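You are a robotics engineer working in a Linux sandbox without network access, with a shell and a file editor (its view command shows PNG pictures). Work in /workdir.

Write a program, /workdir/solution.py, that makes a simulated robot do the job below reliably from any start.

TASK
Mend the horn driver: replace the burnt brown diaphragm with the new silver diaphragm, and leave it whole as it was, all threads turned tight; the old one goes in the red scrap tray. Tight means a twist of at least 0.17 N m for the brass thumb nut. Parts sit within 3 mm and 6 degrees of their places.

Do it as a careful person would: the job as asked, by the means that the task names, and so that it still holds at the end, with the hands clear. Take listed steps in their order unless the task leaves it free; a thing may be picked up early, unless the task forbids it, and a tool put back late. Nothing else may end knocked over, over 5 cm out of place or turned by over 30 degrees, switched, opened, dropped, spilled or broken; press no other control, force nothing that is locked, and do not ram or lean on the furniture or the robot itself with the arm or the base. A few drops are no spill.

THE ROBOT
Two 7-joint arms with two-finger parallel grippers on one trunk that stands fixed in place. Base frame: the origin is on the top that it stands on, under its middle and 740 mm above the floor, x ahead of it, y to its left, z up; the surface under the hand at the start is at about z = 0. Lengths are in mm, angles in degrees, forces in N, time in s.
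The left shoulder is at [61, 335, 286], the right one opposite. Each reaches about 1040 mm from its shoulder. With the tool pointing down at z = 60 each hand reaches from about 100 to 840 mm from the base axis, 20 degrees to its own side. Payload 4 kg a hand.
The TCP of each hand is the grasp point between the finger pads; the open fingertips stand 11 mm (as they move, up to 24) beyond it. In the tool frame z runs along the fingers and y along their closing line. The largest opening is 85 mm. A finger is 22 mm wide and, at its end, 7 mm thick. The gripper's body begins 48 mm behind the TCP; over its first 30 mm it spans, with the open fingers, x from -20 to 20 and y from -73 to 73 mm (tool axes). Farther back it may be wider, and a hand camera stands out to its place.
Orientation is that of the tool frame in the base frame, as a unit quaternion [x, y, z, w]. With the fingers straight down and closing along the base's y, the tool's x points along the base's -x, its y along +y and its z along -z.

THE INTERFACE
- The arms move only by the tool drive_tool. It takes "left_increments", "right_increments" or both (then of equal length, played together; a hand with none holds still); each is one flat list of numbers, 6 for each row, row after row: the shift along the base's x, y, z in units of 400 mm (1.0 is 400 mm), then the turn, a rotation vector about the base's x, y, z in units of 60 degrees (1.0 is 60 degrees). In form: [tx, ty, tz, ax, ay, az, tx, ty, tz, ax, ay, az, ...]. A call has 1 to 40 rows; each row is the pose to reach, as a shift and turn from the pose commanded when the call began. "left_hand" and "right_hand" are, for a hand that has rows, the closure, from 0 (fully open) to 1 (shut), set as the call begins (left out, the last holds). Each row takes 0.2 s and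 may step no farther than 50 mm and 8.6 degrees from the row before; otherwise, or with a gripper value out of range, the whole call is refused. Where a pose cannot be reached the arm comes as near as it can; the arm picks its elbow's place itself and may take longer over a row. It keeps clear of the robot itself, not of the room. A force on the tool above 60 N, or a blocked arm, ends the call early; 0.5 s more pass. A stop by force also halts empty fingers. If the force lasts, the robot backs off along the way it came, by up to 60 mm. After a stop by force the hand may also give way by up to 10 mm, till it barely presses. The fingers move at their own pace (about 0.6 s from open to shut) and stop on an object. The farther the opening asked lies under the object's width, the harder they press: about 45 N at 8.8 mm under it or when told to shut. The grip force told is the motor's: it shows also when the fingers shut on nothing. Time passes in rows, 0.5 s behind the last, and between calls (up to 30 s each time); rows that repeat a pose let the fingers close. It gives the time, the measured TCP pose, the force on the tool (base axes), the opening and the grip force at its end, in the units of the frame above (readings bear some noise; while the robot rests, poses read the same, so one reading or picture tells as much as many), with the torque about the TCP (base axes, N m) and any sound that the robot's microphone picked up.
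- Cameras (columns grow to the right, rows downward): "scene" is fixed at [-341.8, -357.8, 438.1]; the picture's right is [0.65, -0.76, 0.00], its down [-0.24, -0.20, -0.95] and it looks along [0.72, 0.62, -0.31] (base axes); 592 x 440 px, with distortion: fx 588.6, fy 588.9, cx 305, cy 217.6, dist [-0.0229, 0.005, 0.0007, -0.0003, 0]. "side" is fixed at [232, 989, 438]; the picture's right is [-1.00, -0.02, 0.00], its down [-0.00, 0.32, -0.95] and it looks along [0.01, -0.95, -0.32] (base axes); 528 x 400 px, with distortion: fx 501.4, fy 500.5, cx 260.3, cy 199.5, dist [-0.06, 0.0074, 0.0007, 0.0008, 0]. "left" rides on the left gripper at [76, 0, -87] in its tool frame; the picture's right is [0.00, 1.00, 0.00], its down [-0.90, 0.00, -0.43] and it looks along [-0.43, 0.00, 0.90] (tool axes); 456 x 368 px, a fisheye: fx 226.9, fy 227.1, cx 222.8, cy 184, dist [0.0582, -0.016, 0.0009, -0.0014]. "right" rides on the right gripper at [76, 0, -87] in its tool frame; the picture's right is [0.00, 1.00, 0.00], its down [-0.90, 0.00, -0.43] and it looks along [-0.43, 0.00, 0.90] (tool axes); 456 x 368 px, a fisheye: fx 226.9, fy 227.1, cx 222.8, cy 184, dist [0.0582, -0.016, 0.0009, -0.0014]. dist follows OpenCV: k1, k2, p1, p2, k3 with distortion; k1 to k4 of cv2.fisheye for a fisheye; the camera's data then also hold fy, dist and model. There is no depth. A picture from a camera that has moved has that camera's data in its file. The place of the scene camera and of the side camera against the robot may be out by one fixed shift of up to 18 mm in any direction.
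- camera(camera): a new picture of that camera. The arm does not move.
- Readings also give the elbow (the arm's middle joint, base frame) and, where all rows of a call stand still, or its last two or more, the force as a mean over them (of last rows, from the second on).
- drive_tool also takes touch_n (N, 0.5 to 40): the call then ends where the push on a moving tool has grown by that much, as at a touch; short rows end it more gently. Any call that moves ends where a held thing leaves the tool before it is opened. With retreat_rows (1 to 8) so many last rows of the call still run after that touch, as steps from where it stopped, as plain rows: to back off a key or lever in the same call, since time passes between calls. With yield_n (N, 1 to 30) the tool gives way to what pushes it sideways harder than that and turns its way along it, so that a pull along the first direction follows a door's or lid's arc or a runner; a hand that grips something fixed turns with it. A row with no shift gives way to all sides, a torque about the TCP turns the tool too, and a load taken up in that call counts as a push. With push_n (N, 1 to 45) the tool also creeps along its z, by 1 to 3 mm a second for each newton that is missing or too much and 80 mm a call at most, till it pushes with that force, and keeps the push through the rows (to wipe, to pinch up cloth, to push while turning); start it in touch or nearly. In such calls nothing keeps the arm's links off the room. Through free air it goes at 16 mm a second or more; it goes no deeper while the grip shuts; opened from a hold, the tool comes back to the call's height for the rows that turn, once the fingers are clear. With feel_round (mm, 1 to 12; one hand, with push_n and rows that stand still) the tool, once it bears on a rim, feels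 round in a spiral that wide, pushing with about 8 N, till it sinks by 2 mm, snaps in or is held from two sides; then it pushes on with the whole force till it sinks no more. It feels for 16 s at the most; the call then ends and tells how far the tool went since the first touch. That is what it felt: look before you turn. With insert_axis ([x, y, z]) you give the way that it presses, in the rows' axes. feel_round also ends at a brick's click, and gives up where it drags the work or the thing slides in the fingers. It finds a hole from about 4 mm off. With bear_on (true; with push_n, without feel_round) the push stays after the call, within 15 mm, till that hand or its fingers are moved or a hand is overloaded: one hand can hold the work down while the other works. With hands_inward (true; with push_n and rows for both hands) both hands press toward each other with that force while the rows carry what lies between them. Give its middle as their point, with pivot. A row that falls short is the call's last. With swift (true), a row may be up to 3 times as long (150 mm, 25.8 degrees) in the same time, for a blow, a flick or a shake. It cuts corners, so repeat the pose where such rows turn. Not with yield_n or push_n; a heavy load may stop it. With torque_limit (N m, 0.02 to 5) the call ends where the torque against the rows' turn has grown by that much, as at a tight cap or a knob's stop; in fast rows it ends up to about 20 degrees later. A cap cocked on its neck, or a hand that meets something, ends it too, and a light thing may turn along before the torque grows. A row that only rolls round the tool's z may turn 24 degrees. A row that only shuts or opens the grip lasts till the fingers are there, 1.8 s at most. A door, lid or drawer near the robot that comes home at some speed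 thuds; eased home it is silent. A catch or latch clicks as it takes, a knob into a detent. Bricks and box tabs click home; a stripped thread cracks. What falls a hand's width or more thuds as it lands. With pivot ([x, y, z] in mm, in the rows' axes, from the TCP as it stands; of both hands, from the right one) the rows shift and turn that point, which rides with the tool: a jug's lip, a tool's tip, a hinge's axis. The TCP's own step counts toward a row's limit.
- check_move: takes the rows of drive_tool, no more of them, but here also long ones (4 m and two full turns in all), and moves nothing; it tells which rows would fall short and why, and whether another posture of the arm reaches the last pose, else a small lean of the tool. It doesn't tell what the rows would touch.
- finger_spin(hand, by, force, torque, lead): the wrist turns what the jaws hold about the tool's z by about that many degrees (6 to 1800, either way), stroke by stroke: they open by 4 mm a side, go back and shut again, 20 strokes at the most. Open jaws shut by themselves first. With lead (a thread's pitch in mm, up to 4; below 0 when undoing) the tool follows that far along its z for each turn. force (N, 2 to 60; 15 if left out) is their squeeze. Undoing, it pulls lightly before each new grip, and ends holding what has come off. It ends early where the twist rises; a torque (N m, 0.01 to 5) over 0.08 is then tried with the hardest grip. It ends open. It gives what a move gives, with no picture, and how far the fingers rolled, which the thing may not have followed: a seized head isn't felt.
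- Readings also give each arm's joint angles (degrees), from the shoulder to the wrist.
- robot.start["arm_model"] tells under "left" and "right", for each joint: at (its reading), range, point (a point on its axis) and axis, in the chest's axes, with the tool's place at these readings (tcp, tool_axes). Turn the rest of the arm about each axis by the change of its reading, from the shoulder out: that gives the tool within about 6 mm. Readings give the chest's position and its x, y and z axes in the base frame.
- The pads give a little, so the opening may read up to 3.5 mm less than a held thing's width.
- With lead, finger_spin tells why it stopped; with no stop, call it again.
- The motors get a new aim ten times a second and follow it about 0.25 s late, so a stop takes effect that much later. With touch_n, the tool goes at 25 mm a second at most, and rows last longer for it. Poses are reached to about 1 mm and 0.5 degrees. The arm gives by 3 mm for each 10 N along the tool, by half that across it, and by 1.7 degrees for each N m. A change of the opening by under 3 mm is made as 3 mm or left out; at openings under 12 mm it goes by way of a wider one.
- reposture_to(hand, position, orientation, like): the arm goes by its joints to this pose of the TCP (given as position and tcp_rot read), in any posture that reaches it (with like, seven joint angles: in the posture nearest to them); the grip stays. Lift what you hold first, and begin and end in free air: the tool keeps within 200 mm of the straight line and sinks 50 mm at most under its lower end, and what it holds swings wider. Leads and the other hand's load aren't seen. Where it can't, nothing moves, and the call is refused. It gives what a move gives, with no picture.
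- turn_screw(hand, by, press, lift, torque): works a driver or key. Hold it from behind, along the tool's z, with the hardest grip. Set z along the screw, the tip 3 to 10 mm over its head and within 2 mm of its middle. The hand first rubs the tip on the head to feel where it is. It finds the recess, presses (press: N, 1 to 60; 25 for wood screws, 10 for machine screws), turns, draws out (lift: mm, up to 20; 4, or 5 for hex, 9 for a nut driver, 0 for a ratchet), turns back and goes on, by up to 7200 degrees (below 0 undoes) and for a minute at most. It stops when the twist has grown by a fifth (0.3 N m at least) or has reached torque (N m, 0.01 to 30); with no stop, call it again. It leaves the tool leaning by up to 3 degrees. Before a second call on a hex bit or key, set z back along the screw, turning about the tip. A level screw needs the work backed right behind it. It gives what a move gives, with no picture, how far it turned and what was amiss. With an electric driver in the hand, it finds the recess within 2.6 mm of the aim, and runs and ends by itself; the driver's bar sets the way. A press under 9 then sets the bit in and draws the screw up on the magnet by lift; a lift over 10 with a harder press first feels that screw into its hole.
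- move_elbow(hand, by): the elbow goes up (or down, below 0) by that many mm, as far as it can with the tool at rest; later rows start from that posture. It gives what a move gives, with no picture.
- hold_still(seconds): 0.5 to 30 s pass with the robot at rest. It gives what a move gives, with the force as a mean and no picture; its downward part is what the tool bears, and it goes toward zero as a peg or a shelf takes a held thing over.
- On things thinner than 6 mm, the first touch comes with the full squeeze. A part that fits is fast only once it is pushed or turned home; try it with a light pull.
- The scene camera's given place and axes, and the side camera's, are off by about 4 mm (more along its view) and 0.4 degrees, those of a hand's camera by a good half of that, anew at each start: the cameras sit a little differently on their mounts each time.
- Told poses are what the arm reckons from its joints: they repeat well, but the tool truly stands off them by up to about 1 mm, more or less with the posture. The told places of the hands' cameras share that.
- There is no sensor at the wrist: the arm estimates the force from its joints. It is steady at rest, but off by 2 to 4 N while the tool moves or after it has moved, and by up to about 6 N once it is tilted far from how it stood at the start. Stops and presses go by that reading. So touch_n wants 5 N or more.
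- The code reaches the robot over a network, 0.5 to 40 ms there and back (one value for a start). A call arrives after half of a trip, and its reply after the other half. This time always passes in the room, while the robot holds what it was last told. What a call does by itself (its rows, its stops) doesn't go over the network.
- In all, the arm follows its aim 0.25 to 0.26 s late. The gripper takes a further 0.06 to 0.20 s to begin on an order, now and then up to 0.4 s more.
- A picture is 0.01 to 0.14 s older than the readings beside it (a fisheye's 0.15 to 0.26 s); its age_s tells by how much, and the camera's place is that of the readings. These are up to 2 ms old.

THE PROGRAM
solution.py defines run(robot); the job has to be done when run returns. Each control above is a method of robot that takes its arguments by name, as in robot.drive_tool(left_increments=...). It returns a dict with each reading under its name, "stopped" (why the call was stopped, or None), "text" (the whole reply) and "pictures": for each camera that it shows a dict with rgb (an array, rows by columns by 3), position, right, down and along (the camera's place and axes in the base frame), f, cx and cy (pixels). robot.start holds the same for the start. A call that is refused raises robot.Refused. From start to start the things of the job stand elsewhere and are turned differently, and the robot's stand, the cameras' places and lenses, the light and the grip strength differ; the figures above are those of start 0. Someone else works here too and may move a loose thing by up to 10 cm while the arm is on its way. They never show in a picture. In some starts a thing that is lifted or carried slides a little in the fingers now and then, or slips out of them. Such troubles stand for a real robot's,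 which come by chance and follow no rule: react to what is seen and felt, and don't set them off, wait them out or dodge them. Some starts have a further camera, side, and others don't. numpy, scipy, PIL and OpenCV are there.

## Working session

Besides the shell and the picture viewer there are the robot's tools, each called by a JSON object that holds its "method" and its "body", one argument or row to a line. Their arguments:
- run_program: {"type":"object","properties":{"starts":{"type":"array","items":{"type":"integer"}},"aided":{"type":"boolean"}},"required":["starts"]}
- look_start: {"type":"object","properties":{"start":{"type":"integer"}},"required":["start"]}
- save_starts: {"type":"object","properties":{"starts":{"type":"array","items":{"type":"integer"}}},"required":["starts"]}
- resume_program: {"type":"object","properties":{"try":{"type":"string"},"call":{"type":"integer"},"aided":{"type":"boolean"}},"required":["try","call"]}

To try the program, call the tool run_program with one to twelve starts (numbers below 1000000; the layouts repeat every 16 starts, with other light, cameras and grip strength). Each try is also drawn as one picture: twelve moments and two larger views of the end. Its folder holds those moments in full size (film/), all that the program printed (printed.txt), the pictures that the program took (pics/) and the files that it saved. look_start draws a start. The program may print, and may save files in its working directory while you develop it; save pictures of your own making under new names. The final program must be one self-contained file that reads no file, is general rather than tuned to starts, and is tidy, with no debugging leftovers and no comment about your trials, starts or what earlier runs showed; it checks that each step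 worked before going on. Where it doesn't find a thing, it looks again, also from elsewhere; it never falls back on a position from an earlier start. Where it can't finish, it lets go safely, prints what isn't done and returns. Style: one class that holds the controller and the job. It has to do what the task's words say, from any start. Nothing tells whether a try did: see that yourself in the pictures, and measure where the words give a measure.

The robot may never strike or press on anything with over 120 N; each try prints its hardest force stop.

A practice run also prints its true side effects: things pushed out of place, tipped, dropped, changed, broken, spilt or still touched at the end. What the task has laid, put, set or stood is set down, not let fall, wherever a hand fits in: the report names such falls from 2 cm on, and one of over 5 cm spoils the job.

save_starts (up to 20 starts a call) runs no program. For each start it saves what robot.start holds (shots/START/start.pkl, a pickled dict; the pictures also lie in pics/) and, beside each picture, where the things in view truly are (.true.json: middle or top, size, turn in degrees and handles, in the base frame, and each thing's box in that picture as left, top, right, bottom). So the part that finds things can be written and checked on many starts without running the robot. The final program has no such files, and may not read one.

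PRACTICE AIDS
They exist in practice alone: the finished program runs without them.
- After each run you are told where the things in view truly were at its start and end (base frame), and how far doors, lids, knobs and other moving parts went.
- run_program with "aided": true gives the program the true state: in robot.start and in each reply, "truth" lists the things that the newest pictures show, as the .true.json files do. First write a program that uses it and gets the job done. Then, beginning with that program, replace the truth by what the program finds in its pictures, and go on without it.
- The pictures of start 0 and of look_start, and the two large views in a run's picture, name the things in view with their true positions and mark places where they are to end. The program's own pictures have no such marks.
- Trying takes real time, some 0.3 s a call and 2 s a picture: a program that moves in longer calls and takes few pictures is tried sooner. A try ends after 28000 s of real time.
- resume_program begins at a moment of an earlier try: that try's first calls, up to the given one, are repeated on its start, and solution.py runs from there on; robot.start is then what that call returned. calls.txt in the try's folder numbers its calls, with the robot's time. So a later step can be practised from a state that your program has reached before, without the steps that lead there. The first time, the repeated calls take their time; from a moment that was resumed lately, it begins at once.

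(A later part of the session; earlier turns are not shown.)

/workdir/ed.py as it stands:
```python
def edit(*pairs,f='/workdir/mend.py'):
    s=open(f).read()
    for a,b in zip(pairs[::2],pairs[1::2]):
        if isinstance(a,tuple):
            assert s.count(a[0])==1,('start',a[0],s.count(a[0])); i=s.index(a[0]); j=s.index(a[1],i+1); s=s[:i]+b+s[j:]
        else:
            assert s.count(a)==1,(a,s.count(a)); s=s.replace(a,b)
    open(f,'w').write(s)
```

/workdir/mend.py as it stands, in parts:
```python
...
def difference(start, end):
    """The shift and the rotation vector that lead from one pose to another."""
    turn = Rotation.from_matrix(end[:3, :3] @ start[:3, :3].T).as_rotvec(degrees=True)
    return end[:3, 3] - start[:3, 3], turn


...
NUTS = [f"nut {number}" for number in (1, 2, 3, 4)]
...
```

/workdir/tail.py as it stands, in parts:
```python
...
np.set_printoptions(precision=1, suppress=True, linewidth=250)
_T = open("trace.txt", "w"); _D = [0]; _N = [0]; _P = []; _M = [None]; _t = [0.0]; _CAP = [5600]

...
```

{"method": "run_program", "body": {
  "starts": [48,49,51,52,53,54,55,56,57,59,61,62],
  "aided": true
}}

```text
start 48: the program ran to its end; ended at 19 s after 4 calls; force stops 0; side effects: none; picture: runs/014_start48/film.png
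truly, at the start (base frame, mm): horn driver magnet middle [191.0, 131.0, 41.0], turned -115.0 degrees; new silver diaphragm middle [354.0, 288.0, 8.0], turned 84.0 degrees; blue clamp ring middle [191.0, 131.0, 61.0], turned -115.0 degrees; black back cover middle [191.0, 131.0, 74.0], turned -115.0 degrees; brass thumb nut middle [206.0, 88.0, 83.0], turned -115.0 degrees; brass thumb nut middle [234.0, 146.0, 83.0], turned -115.0 degrees; brass thumb nut middle [176.0, 174.0, 83.0], turned -115.0 degrees; brass thumb nut middle [148.0, 115.0, 83.0], turned -115.0 degrees; burnt brown diaphragm middle [191.0, 131.0, 51.0], turned -115.0 degrees; red scrap tray top [379.0, -9.0, 4.0], turned -12.0 degrees; red scrap tray middle [379.0, -9.0, 15.0], turned -12.0 degrees; leaflet middle [598.0, 157.0, 133.0], turned -90.0 degrees
truly, at the end (base frame, mm): horn driver magnet middle [191.0, 131.0, 41.0], turned -115.0 degrees; new silver diaphragm middle [354.0, 288.0, 8.0], turned 84.0 degrees; blue clamp ring middle [191.0, 131.0, 61.0], turned -115.0 degrees; black back cover middle [191.0, 131.0, 74.0], turned -115.0 degrees; brass thumb nut middle [206.0, 88.0, 83.0], turned -115.0 degrees; brass thumb nut middle [234.0, 146.0, 83.0], turned -115.0 degrees; brass thumb nut middle [176.0, 174.0, 83.0], turned -115.0 degrees; brass thumb nut middle [148.0, 115.0, 83.0], turned -115.0 degrees; burnt brown diaphragm middle [191.0, 131.0, 51.0], turned -115.0 degrees; red scrap tray top [379.0, -9.0, 4.0], turned -12.0 degrees
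CRASH ~~^^^^^^
  File "solution.py", line 670, in where
    return self.seat(name) if name in self.mounted else self.loose[name]
           ~~~~~~~~~^^^^^^
  File "solution.py", line 667, in seat
    return self.loose["driver"] @ frame(THINGS[name].seat)
           ~~~~~~~~~~^^^^^^^^^^
KeyError: 'driver'

4 calls 0 pics 19s sim 11s real

start 49: the program ran to its end; ended at 19 s after 4 calls; force stops 0; side effects: none; picture: runs/014_start49/film.png
truly, at the start (base frame, mm): horn driver magnet middle [585.0, -108.0, 41.0], turned 66.0 degrees; new silver diaphragm middle [456.0, 37.0, 8.0], turned -20.0 degrees; blue clamp ring middle [585.0, -108.0, 61.0], turned 66.0 degrees; black back cover middle [585.0, -108.0, 74.0], turned 66.0 degrees; brass thumb nut middle [568.0, -65.0, 83.0], turned 66.0 degrees; brass thumb nut middle [542.0, -125.0, 83.0], turned 66.0 degrees; brass thumb nut middle [601.0, -151.0, 83.0], turned 66.0 degrees; brass thumb nut middle [627.0, -91.0, 83.0], turned 66.0 degrees; burnt brown diaphragm middle [585.0, -108.0, 51.0], turned 66.0 degrees; red scrap tray top [979.0, 3.0, 4.0], turned -1.0 degrees; leaflet middle [690.0, 221.0, 133.0], turned -10.0 degrees
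truly, at the end (base frame, mm): horn driver magnet middle [585.0, -108.0, 41.0], turned 66.0 degrees; new silver diaphragm middle [456.0, 37.0, 8.0], turned -20.0 degrees; blue clamp ring middle [585.0, -108.0, 61.0], turned 66.0 degrees; black back cover middle [585.0, -108.0, 74.0], turned 66.0 degrees; brass thumb nut middle [568.0, -65.0, 83.0], turned 66.0 degrees; brass thumb nut middle [542.0, -125.0, 83.0], turned 66.0 degrees; brass thumb nut middle [601.0, -151.0, 83.0], turned 66.0 degrees; brass thumb nut middle [627.0, -91.0, 83.0], turned 66.0 degrees; burnt brown diaphragm middle [585.0, -108.0, 51.0], turned 66.0 degrees; red scrap tray top [979.0, 3.0, 4.0], turned -1.0 degrees
CRASH ~~^^^^^^
  File "solution.py", line 670, in where
    return self.seat(name) if name in self.mounted else self.loose[name]
           ~~~~~~~~~^^^^^^
  File "solution.py", line 667, in seat
    return self.loose["driver"] @ frame(THINGS[name].seat)
           ~~~~~~~~~~^^^^^^^^^^
KeyError: 'driver'

4 calls 0 pics 19s sim 10s real

start 51: the program ran to its end; ended at 18 s after 4 calls; force stops 0; side effects: none; picture: runs/014_start51/film.png
truly, at the start (base frame, mm): horn driver magnet middle [317.0, 122.0, 41.0], turned -125.0 degrees; new silver diaphragm middle [344.0, 364.0, 8.0], turned -143.0 degrees; blue clamp ring middle [317.0, 122.0, 61.0], turned -125.0 degrees; black back cover middle [317.0, 122.0, 74.0], turned -125.0 degrees; brass thumb nut middle [325.0, 77.0, 83.0], turned -125.0 degrees; brass thumb nut middle [362.0, 130.0, 83.0], turned -125.0 degrees; brass thumb nut middle [309.0, 167.0, 83.0], turned -125.0 degrees; brass thumb nut middle [272.0, 114.0, 83.0], turned -125.0 degrees; burnt brown diaphragm middle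 [317.0, 122.0, 51.0], turned -125.0 degrees; red scrap tray top [302.0, -108.0, 4.0], turned -95.0 degrees; leaflet middle [588.0, 348.0, 133.0], turned -98.0 degrees; red scrap tray middle [302.0, -108.0, 15.0], turned -95.0 degrees; horn flare middle [645.0, -327.0, 49.0], turned -95.0 degrees
truly, at the end (base frame, mm): horn driver magnet middle [317.0, 122.0, 41.0], turned -125.0 degrees; new silver diaphragm middle [344.0, 364.0, 8.0], turned -143.0 degrees; blue clamp ring middle [317.0, 122.0, 61.0], turned -125.0 degrees; black back cover middle [317.0, 122.0, 74.0], turned -125.0 degrees; brass thumb nut middle [325.0, 77.0, 83.0], turned -125.0 degrees; brass thumb nut middle [362.0, 130.0, 83.0], turned -125.0 degrees; brass thumb nut middle [309.0, 167.0, 83.0], turned -125.0 degrees; brass thumb nut middle [272.0, 114.0, 83.0], turned -125.0 degrees; burnt brown diaphragm middle [317.0, 122.0, 51.0], turned -125.0 degrees; red scrap tray top [302.0, -108.0, 4.0], turned -95.0 degrees
CRASH ~~^^^^^^
  File "solution.py", line 670, in where
    return self.seat(name) if name in self.mounted else self.loose[name]
           ~~~~~~~~~^^^^^^
  File "solution.py", line 667, in seat
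    return self.loose["driver"] @ frame(THINGS[name].seat)
           ~~~~~~~~~~^^^^^^^^^^
KeyError: 'driver'

4 calls 0 pics 18s sim 11s real

start 52: the program ran to its end; ended at 19 s after 4 calls; force stops 0; side effects: none; picture: runs/014_start52/film.png
truly, at the start (base frame, mm): horn driver magnet middle [250.0, 131.0, 41.0], turned -112.0 degrees; new silver diaphragm middle [231.0, 337.0, 8.0], turned 179.0 degrees; blue clamp ring middle [250.0, 131.0, 61.0], turned -112.0 degrees; black back cover middle [250.0, 131.0, 74.0], turned -112.0 degrees; brass thumb nut middle [268.0, 88.0, 83.0], turned -112.0 degrees; brass thumb nut middle [292.0, 149.0, 83.0], turned -112.0 degrees; brass thumb nut middle [232.0, 173.0, 83.0], turned -112.0 degrees; brass thumb nut middle [208.0, 113.0, 83.0], turned -112.0 degrees; burnt brown diaphragm middle [250.0, 131.0, 51.0], turned -112.0 degrees; red scrap tray top [347.0, -150.0, 4.0], turned -87.0 degrees; leaflet middle [505.0, 196.0, 133.0], turned -98.0 degrees; red scrap tray middle [347.0, -150.0, 15.0], turned -87.0 degrees
truly, at the end (base frame, mm): horn driver magnet middle [250.0, 131.0, 41.0], turned -112.0 degrees; new silver diaphragm middle [231.0, 337.0, 8.0], turned 179.0 degrees; blue clamp ring middle [250.0, 131.0, 61.0], turned -112.0 degrees; black back cover middle [250.0, 131.0, 74.0], turned -112.0 degrees; brass thumb nut middle [268.0, 88.0, 83.0], turned -112.0 degrees; brass thumb nut middle [292.0, 149.0, 83.0], turned -112.0 degrees; brass thumb nut middle [232.0, 173.0, 83.0], turned -112.0 degrees; brass thumb nut middle [208.0, 113.0, 83.0], turned -112.0 degrees; burnt brown diaphragm middle [250.0, 131.0, 51.0], turned -112.0 degrees; red scrap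 tray top [347.0, -150.0, 4.0], turned -87.0 degrees
CRASH ~~^^^^^^
  File "solution.py", line 670, in where
    return self.seat(name) if name in self.mounted else self.loose[name]
           ~~~~~~~~~^^^^^^
  File "solution.py", line 667, in seat
    return self.loose["driver"] @ frame(THINGS[name].seat)
           ~~~~~~~~~~^^^^^^^^^^
KeyError: 'driver'

4 calls 0 pics 19s sim 11s real

start 53: the program ran to its end; ended at 18 s after 4 calls; force stops 0; side effects: none; picture: runs/014_start53/film.png
truly, at the start (base frame, mm): horn driver magnet middle [277.0, 129.0, 41.0], turned -129.0 degrees; new silver diaphragm middle [247.0, 363.0, 8.0], turned -45.0 degrees; blue clamp ring middle [277.0, 129.0, 61.0], turned -129.0 degrees; black back cover middle [277.0, 129.0, 74.0], turned -129.0 degrees; brass thumb nut middle [281.0, 83.0, 83.0], turned -129.0 degrees; brass thumb nut middle [323.0, 134.0, 83.0], turned -129.0 degrees; brass thumb nut middle [272.0, 175.0, 83.0], turned -129.0 degrees; brass thumb nut middle [231.0, 125.0, 83.0], turned -129.0 degrees; burnt brown diaphragm middle [277.0, 129.0, 51.0], turned -129.0 degrees; red scrap tray top [217.0, -89.0, 4.0], turned -88.0 degrees; leaflet middle [520.0, 351.0, 133.0], turned -103.0 degrees; red scrap tray middle [217.0, -89.0, 15.0], turned -88.0 degrees; horn flare middle [584.0, -267.0, 49.0], turned -88.0 degrees
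truly, at the end (base frame, mm): horn driver magnet middle [277.0, 129.0, 41.0], turned -129.0 degrees; new silver diaphragm middle [247.0, 363.0, 8.0], turned -45.0 degrees; blue clamp ring middle [277.0, 129.0, 61.0], turned -129.0 degrees; black back cover middle [277.0, 129.0, 74.0], turned -129.0 degrees; brass thumb nut middle [281.0, 83.0, 83.0], turned -129.0 degrees; brass thumb nut middle [323.0, 134.0, 83.0], turned -129.0 degrees; brass thumb nut middle [272.0, 175.0, 83.0], turned -129.0 degrees; brass thumb nut middle [231.0, 125.0, 83.0], turned -129.0 degrees; burnt brown diaphragm middle [277.0, 129.0, 51.0], turned -129.0 degrees; red scrap tray top [217.0, -89.0, 4.0], turned -88.0 degrees
CRASH ~~^^^^^^
  File "solution.py", line 670, in where
    return self.seat(name) if name in self.mounted else self.loose[name]
           ~~~~~~~~~^^^^^^
  File "solution.py", line 667, in seat
    return self.loose["driver"] @ frame(THINGS[name].seat)
           ~~~~~~~~~~^^^^^^^^^^
KeyError: 'driver'

4 calls 0 pics 18s sim 10s real

start 54: the program ran to its end; ended at 20 s after 4 calls; force stops 0; side effects: none; picture: runs/014_start54/film.png
truly, at the start (base frame, mm): horn driver magnet middle [243.0, 109.0, 41.0], turned 136.0 degrees; new silver diaphragm middle [412.0, 304.0, 8.0], turned 30.0 degrees; blue clamp ring middle [243.0, 109.0, 61.0], turned 136.0 degrees; black back cover middle [243.0, 109.0, 74.0], turned 136.0 degrees; brass thumb nut middle [197.0, 108.0, 83.0], turned 136.0 degrees; brass thumb nut middle [244.0, 63.0, 83.0], turned 136.0 degrees; brass thumb nut middle [289.0, 110.0, 83.0], turned 136.0 degrees; brass thumb nut middle [242.0, 155.0, 83.0], turned 136.0 degrees; burnt brown diaphragm middle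 [243.0, 109.0, 51.0], turned 136.0 degrees; red scrap tray top [39.0, -148.0, 4.0], turned -137.0 degrees; leaflet middle [529.0, -33.0, 133.0], turned -156.0 degrees
truly, at the end (base frame, mm): horn driver magnet middle [243.0, 109.0, 41.0], turned 136.0 degrees; new silver diaphragm middle [412.0, 304.0, 8.0], turned 30.0 degrees; blue clamp ring middle [243.0, 109.0, 61.0], turned 136.0 degrees; black back cover middle [243.0, 109.0, 74.0], turned 136.0 degrees; brass thumb nut middle [197.0, 108.0, 83.0], turned 136.0 degrees; brass thumb nut middle [244.0, 63.0, 83.0], turned 136.0 degrees; brass thumb nut middle [289.0, 110.0, 83.0], turned 136.0 degrees; brass thumb nut middle [242.0, 155.0, 83.0], turned 136.0 degrees; burnt brown diaphragm middle [243.0, 109.0, 51.0], turned 136.0 degrees; red scrap tray top [39.0, -148.0, 4.0], turned -137.0 degrees
CRASH ~~^^^^^^
  File "solution.py", line 670, in where
    return self.seat(name) if name in self.mounted else self.loose[name]
           ~~~~~~~~~^^^^^^
  File "solution.py", line 667, in seat
    return self.loose["driver"] @ frame(THINGS[name].seat)
           ~~~~~~~~~~^^^^^^^^^^
KeyError: 'driver'

4 calls 0 pics 20s sim 12s real

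start 55: the program ran to its end; ended at 19 s after 4 calls; force stops 0; side effects: none; picture: runs/014_start55/film.png
truly, at the start (base frame, mm): horn driver magnet middle [304.0, 117.0, 41.0], turned -113.0 degrees; new silver diaphragm middle [206.0, 315.0, 8.0], turned 97.0 degrees; blue clamp ring middle [304.0, 117.0, 61.0], turned -113.0 degrees; black back cover middle [304.0, 117.0, 74.0], turned -113.0 degrees; brass thumb nut middle [321.0, 75.0, 83.0], turned -113.0 degrees; brass thumb nut middle [346.0, 134.0, 83.0], turned -113.0 degrees; brass thumb nut middle [286.0, 160.0, 83.0], turned -113.0 degrees; brass thumb nut middle [261.0, 100.0, 83.0], turned -113.0 degrees; burnt brown diaphragm middle [304.0, 117.0, 51.0], turned -113.0 degrees; red scrap tray top [277.0, -125.0, 4.0], turned -88.0 degrees; leaflet middle [572.0, 273.0, 133.0], turned -101.0 degrees; red scrap tray middle [277.0, -125.0, 15.0], turned -88.0 degrees
truly, at the end (base frame, mm): horn driver magnet middle [304.0, 117.0, 41.0], turned -113.0 degrees; new silver diaphragm middle [206.0, 315.0, 8.0], turned 97.0 degrees; blue clamp ring middle [304.0, 117.0, 61.0], turned -113.0 degrees; black back cover middle [304.0, 117.0, 74.0], turned -113.0 degrees; brass thumb nut middle [321.0, 75.0, 83.0], turned -113.0 degrees; brass thumb nut middle [346.0, 134.0, 83.0], turned -113.0 degrees; brass thumb nut middle [286.0, 160.0, 83.0], turned -113.0 degrees; brass thumb nut middle [261.0, 100.0, 83.0], turned -113.0 degrees; burnt brown diaphragm middle [304.0, 117.0, 51.0], turned -113.0 degrees; red scrap tray top [277.0, -125.0, 4.0], turned -88.0 degrees
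CRASH ~~^^^^^^
  File "solution.py", line 670, in where
    return self.seat(name) if name in self.mounted else self.loose[name]
           ~~~~~~~~~^^^^^^
  File "solution.py", line 667, in seat
    return self.loose["driver"] @ frame(THINGS[name].seat)
           ~~~~~~~~~~^^^^^^^^^^
KeyError: 'driver'

4 calls 0 pics 19s sim 11s real

start 56: the program ran to its end; ended at 20 s after 4 calls; force stops 0; side effects: none; picture: runs/014_start56/film.png
truly, at the start (base frame, mm): horn driver magnet middle [564.0, -61.0, 41.0], turned -34.0 degrees; new silver diaphragm middle [265.0, -120.0, 8.0], turned -149.0 degrees; blue clamp ring middle [564.0, -61.0, 61.0], turned -34.0 degrees; black back cover middle [564.0, -61.0, 74.0], turned -34.0 degrees; brass thumb nut middle [609.0, -52.0, 83.0], turned -34.0 degrees; brass thumb nut middle [556.0, -16.0, 83.0], turned -34.0 degrees; brass thumb nut middle [519.0, -69.0, 83.0], turned -34.0 degrees; brass thumb nut middle [573.0, -106.0, 83.0], turned -34.0 degrees; burnt brown diaphragm middle [564.0, -61.0, 51.0], turned -34.0 degrees; red scrap tray top [853.0, -70.0, 4.0], turned -1.0 degrees; leaflet middle [405.0, 223.0, 133.0], turned 4.0 degrees
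truly, at the end (base frame, mm): horn driver magnet middle [564.0, -61.0, 41.0], turned -34.0 degrees; new silver diaphragm middle [265.0, -120.0, 8.0], turned -149.0 degrees; blue clamp ring middle [564.0, -61.0, 61.0], turned -34.0 degrees; black back cover middle [564.0, -61.0, 74.0], turned -34.0 degrees; brass thumb nut middle [609.0, -52.0, 83.0], turned -34.0 degrees; brass thumb nut middle [556.0, -16.0, 83.0], turned -34.0 degrees; brass thumb nut middle [519.0, -69.0, 83.0], turned -34.0 degrees; brass thumb nut middle [573.0, -106.0, 83.0], turned -34.0 degrees; burnt brown diaphragm middle [564.0, -61.0, 51.0], turned -34.0 degrees; red scrap tray top [853.0, -70.0, 4.0], turned -1.0 degrees
CRASH ~~^^^^^^
  File "solution.py", line 670, in where
    return self.seat(name) if name in self.mounted else self.loose[name]
           ~~~~~~~~~^^^^^^
  File "solution.py", line 667, in seat
    return self.loose["driver"] @ frame(THINGS[name].seat)
           ~~~~~~~~~~^^^^^^^^^^
KeyError: 'driver'

4 calls 0 pics 20s sim 11s real

start 57: the program ran to its end; ended at 20 s after 4 calls; force stops 0; side effects: none; picture: runs/014_start57/film.png
truly, at the start (base frame, mm): horn driver magnet middle [600.0, -16.0, 41.0], turned 40.0 degrees; new silver diaphragm middle [759.0, -20.0, 8.0], turned -41.0 degrees; blue clamp ring middle [600.0, -16.0, 61.0], turned 40.0 degrees; black back cover middle [600.0, -16.0, 74.0], turned 40.0 degrees; brass thumb nut middle [604.0, 30.0, 83.0], turned 40.0 degrees; brass thumb nut middle [554.0, -11.0, 83.0], turned 40.0 degrees; brass thumb nut middle [595.0, -61.0, 83.0], turned 40.0 degrees; brass thumb nut middle [645.0, -20.0, 83.0], turned 40.0 degrees; burnt brown diaphragm middle [600.0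, -16.0, 51.0], turned 40.0 degrees; red scrap tray top [978.0, 24.0, 4.0], turned 4.0 degrees; leaflet middle [640.0, 308.0, 133.0], turned 9.0 degrees
truly, at the end (base frame, mm): horn driver magnet middle [600.0, -16.0, 41.0], turned 40.0 degrees; new silver diaphragm middle [759.0, -20.0, 8.0], turned -41.0 degrees; blue clamp ring middle [600.0, -16.0, 61.0], turned 40.0 degrees; black back cover middle [600.0, -16.0, 74.0], turned 40.0 degrees; brass thumb nut middle [604.0, 30.0, 83.0], turned 40.0 degrees; brass thumb nut middle [554.0, -11.0, 83.0], turned 40.0 degrees; brass thumb nut middle [595.0, -61.0, 83.0], turned 40.0 degrees; brass thumb nut middle [645.0, -20.0, 83.0], turned 40.0 degrees; burnt brown diaphragm middle [600.0, -16.0, 51.0], turned 40.0 degrees; red scrap tray top [978.0, 24.0, 4.0], turned 4.0 degrees
CRASH ~~^^^^^^
  File "solution.py", line 670, in where
    return self.seat(name) if name in self.mounted else self.loose[name]
           ~~~~~~~~~^^^^^^
  File "solution.py", line 667, in seat
    return self.loose["driver"] @ frame(THINGS[name].seat)
           ~~~~~~~~~~^^^^^^^^^^
KeyError: 'driver'

4 calls 0 pics 20s sim 11s real

start 59: the program ran to its end; ended at 19 s after 4 calls; force stops 0; side effects: none; picture: runs/014_start59/film.png
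truly, at the start (base frame, mm): horn driver magnet middle [582.0, 12.0, 41.0], turned -41.0 degrees; new silver diaphragm middle [356.0, -81.0, 8.0], turned 39.0 degrees; blue clamp ring middle [582.0, 12.0, 61.0], turned -41.0 degrees; black back cover middle [582.0, 12.0, 74.0], turned -41.0 degrees; brass thumb nut middle [627.0, 15.0, 83.0], turned -41.0 degrees; brass thumb nut middle [578.0, 58.0, 83.0], turned -41.0 degrees; brass thumb nut middle [536.0, 8.0, 83.0], turned -41.0 degrees; brass thumb nut middle [585.0, -34.0, 83.0], turned -41.0 degrees; burnt brown diaphragm middle [582.0, 12.0, 51.0], turned -41.0 degrees; red scrap tray top [864.0, -58.0, 4.0], turned -5.0 degrees; leaflet middle [565.0, 285.0, 133.0], turned -16.0 degrees
truly, at the end (base frame, mm): horn driver magnet middle [582.0, 12.0, 41.0], turned -41.0 degrees; new silver diaphragm middle [356.0, -81.0, 8.0], turned 39.0 degrees; blue clamp ring middle [582.0, 12.0, 61.0], turned -41.0 degrees; black back cover middle [582.0, 12.0, 74.0], turned -41.0 degrees; brass thumb nut middle [627.0, 15.0, 83.0], turned -41.0 degrees; brass thumb nut middle [578.0, 58.0, 83.0], turned -41.0 degrees; brass thumb nut middle [536.0, 8.0, 83.0], turned -41.0 degrees; brass thumb nut middle [585.0, -34.0, 83.0], turned -41.0 degrees; burnt brown diaphragm middle [582.0, 12.0, 51.0], turned -41.0 degrees; red scrap tray top [864.0, -58.0, 4.0], turned -5.0 degrees
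CRASH ~~^^^^^^
  File "solution.py", line 670, in where
    return self.seat(name) if name in self.mounted else self.loose[name]
           ~~~~~~~~~^^^^^^
  File "solution.py", line 667, in seat
    return self.loose["driver"] @ frame(THINGS[name].seat)
           ~~~~~~~~~~^^^^^^^^^^
KeyError: 'driver'

4 calls 0 pics 19s sim 11s real

start 61: the program ran to its end; ended at 19 s after 4 calls; force stops 0; side effects: none; picture: runs/014_start61/film.png
truly, at the start (base frame, mm): horn driver magnet middle [521.0, 125.0, 41.0], turned 53.0 degrees; new silver diaphragm middle [604.0, -107.0, 8.0], turned -5.0 degrees; blue clamp ring middle [521.0, 125.0, 61.0], turned 53.0 degrees; black back cover middle [521.0, 125.0, 74.0], turned 53.0 degrees; brass thumb nut middle [514.0, 171.0, 83.0], turned 53.0 degrees; brass thumb nut middle [475.0, 119.0, 83.0], turned 53.0 degrees; brass thumb nut middle [527.0, 80.0, 83.0], turned 53.0 degrees; brass thumb nut middle [566.0, 131.0, 83.0], turned 53.0 degrees; burnt brown diaphragm middle [521.0, 125.0, 51.0], turned 53.0 degrees; red scrap tray top [711.0, 154.0, 4.0], turned -173.0 degrees; leaflet middle [472.0, 362.0, 133.0], turned 16.0 degrees
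truly, at the end (base frame, mm): horn driver magnet middle [521.0, 125.0, 41.0], turned 53.0 degrees; new silver diaphragm middle [604.0, -107.0, 8.0], turned -5.0 degrees; blue clamp ring middle [521.0, 125.0, 61.0], turned 53.0 degrees; black back cover middle [521.0, 125.0, 74.0], turned 53.0 degrees; brass thumb nut middle [514.0, 171.0, 83.0], turned 53.0 degrees; brass thumb nut middle [475.0, 119.0, 83.0], turned 53.0 degrees; brass thumb nut middle [527.0, 80.0, 83.0], turned 53.0 degrees; brass thumb nut middle [566.0, 131.0, 83.0], turned 53.0 degrees; burnt brown diaphragm middle [521.0, 125.0, 51.0], turned 53.0 degrees; red scrap tray top [711.0, 154.0, 4.0], turned -173.0 degrees
CRASH ~~^^^^^^
  File "solution.py", line 670, in where
    return self.seat(name) if name in self.mounted else self.loose[name]
           ~~~~~~~~~^^^^^^
  File "solution.py", line 667, in seat
    return self.loose["driver"] @ frame(THINGS[name].seat)
           ~~~~~~~~~~^^^^^^^^^^
KeyError: 'driver'

4 calls 0 pics 19s sim 11s real

start 62: the program ran to its end; ended at 19 s after 4 calls; force stops 0; side effects: none; picture: runs/014_start62/film.png
truly, at the start (base frame, mm): horn driver magnet middle [627.0, 50.0, 41.0], turned 12.0 degrees; new silver diaphragm middle [580.0, -186.0, 8.0], turned -150.0 degrees; blue clamp ring middle [627.0, 50.0, 61.0], turned 12.0 degrees; black back cover middle [627.0, 50.0, 74.0], turned 12.0 degrees; brass thumb nut middle [652.0, 88.0, 83.0], turned 12.0 degrees; brass thumb nut middle [588.0, 75.0, 83.0], turned 12.0 degrees; brass thumb nut middle [601.0, 12.0, 83.0], turned 12.0 degrees; brass thumb nut middle [665.0, 25.0, 83.0], turned 12.0 degrees; burnt brown diaphragm middle [627.0, 50.0, 51.0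], turned 12.0 degrees; red scrap tray top [943.0, -61.0, 4.0], turned -2.0 degrees; leaflet middle [584.0, 250.0, 133.0], turned 0.0 degrees
truly, at the end (base frame, mm): horn driver magnet middle [627.0, 50.0, 41.0], turned 12.0 degrees; new silver diaphragm middle [580.0, -186.0, 8.0], turned -150.0 degrees; blue clamp ring middle [627.0, 50.0, 61.0], turned 12.0 degrees; black back cover middle [627.0, 50.0, 74.0], turned 12.0 degrees; brass thumb nut middle [652.0, 88.0, 83.0], turned 12.0 degrees; brass thumb nut middle [588.0, 75.0, 83.0], turned 12.0 degrees; brass thumb nut middle [601.0, 12.0, 83.0], turned 12.0 degrees; brass thumb nut middle [665.0, 25.0, 83.0], turned 12.0 degrees; burnt brown diaphragm middle [627.0, 50.0, 51.0], turned 12.0 degrees; red scrap tray top [943.0, -61.0, 4.0], turned -2.0 degrees
CRASH ~~^^^^^^
  File "solution.py", line 670, in where
    return self.seat(name) if name in self.mounted else self.loose[name]
           ~~~~~~~~~^^^^^^
  File "solution.py", line 667, in seat
    return self.loose["driver"] @ frame(THINGS[name].seat)
           ~~~~~~~~~~^^^^^^^^^^
KeyError: 'driver'

4 calls 0 pics 19s sim 10s real
```

```bash
cd /workdir; cat > e.py <<'E'
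from ed import edit
edit('''        for name in {*self.loose, *self.mounted.intersection(NUTS)}.difference(ignored):
''','''        nuts_on_driver = self.mounted.intersection(NUTS) if "driver" in ignored else ()
        for name in {*self.loose, *nuts_on_driver}.difference(ignored):
''')
E
python e.py; cp mend.py mend_014.py; cat mend.py tail.py | sed 's/_CAP = \[5600\]/_CAP = [520]/' > solution.py
```

```text
(no output)
```

{"method": "run_program", "body": {
  "starts": [56],
  "aided": true
}}

```text
start 56: the program ran to its end; ended at 527 s after 160 calls; force stops 0; side effects: none; picture: runs/015_start56/film.png
truly, at the start (base frame, mm): horn driver magnet middle [564.0, -61.0, 41.0], turned -34.0 degrees; new silver diaphragm middle [265.0, -120.0, 8.0], turned -149.0 degrees; blue clamp ring middle [564.0, -61.0, 61.0], turned -34.0 degrees; black back cover middle [564.0, -61.0, 74.0], turned -34.0 degrees; brass thumb nut middle [609.0, -52.0, 83.0], turned -34.0 degrees; brass thumb nut middle [556.0, -16.0, 83.0], turned -34.0 degrees; brass thumb nut middle [519.0, -69.0, 83.0], turned -34.0 degrees; brass thumb nut middle [573.0, -106.0, 83.0], turned -34.0 degrees; burnt brown diaphragm middle [564.0, -61.0, 51.0], turned -34.0 degrees; red scrap tray top [853.0, -70.0, 4.0], turned -1.0 degrees; leaflet middle [405.0, 223.0, 133.0], turned 4.0 degrees
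truly, at the end (base frame, mm): horn driver magnet middle [564.0, -61.0, 41.0], turned -34.0 degrees; new silver diaphragm middle [265.0, -120.0, 8.0], turned -149.0 degrees; blue clamp ring middle [564.0, -61.0, 61.0], turned -34.0 degrees; black back cover middle [564.0, -61.0, 74.0], turned -34.0 degrees; brass thumb nut middle [640.0, 50.0, 13.0], turned -49.0 degrees; brass thumb nut middle [556.0, -15.0, 83.0], turned -34.0 degrees; brass thumb nut middle [519.0, -69.0, 85.0], turned -43.0 degrees; brass thumb nut middle [573.0, -106.0, 83.0], turned -34.0 degrees; burnt brown diaphragm middle [564.0, -61.0, 51.0], turned -34.0 degrees; red scrap tray top [853.0, -70.0, 4.0], turned -1.0 degrees; leaflet middle [405.0, 223.0, 133.0], turned 4.0 degrees; red scrap tray middle [853.0, -70.0, 15.0], turned -1.0 degrees
CRASH olist()}, **options)
                    ~~~~~~~~~~~~~~~~~~~~~^^^^^^^^^^^^^^^^^^^^^^^^^^^^^^^^^^^^^^^^^^^^^^^^^^^^^^^^^^^^^^^^^^^^^^^^^^^^^^
  File "solution.py", line 1298, in call
    if _t[0] > _CAP[0]: raise TimeoutError("cap")
                        ^^^^^^^^^^^^^^^^^^^^^^^^^
TimeoutError: cap

161 calls 31 pics 527s sim 704s real
```

```bash
cd /workdir; cat mend.py tail.py > solution.py
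```

```text
(no output)
```

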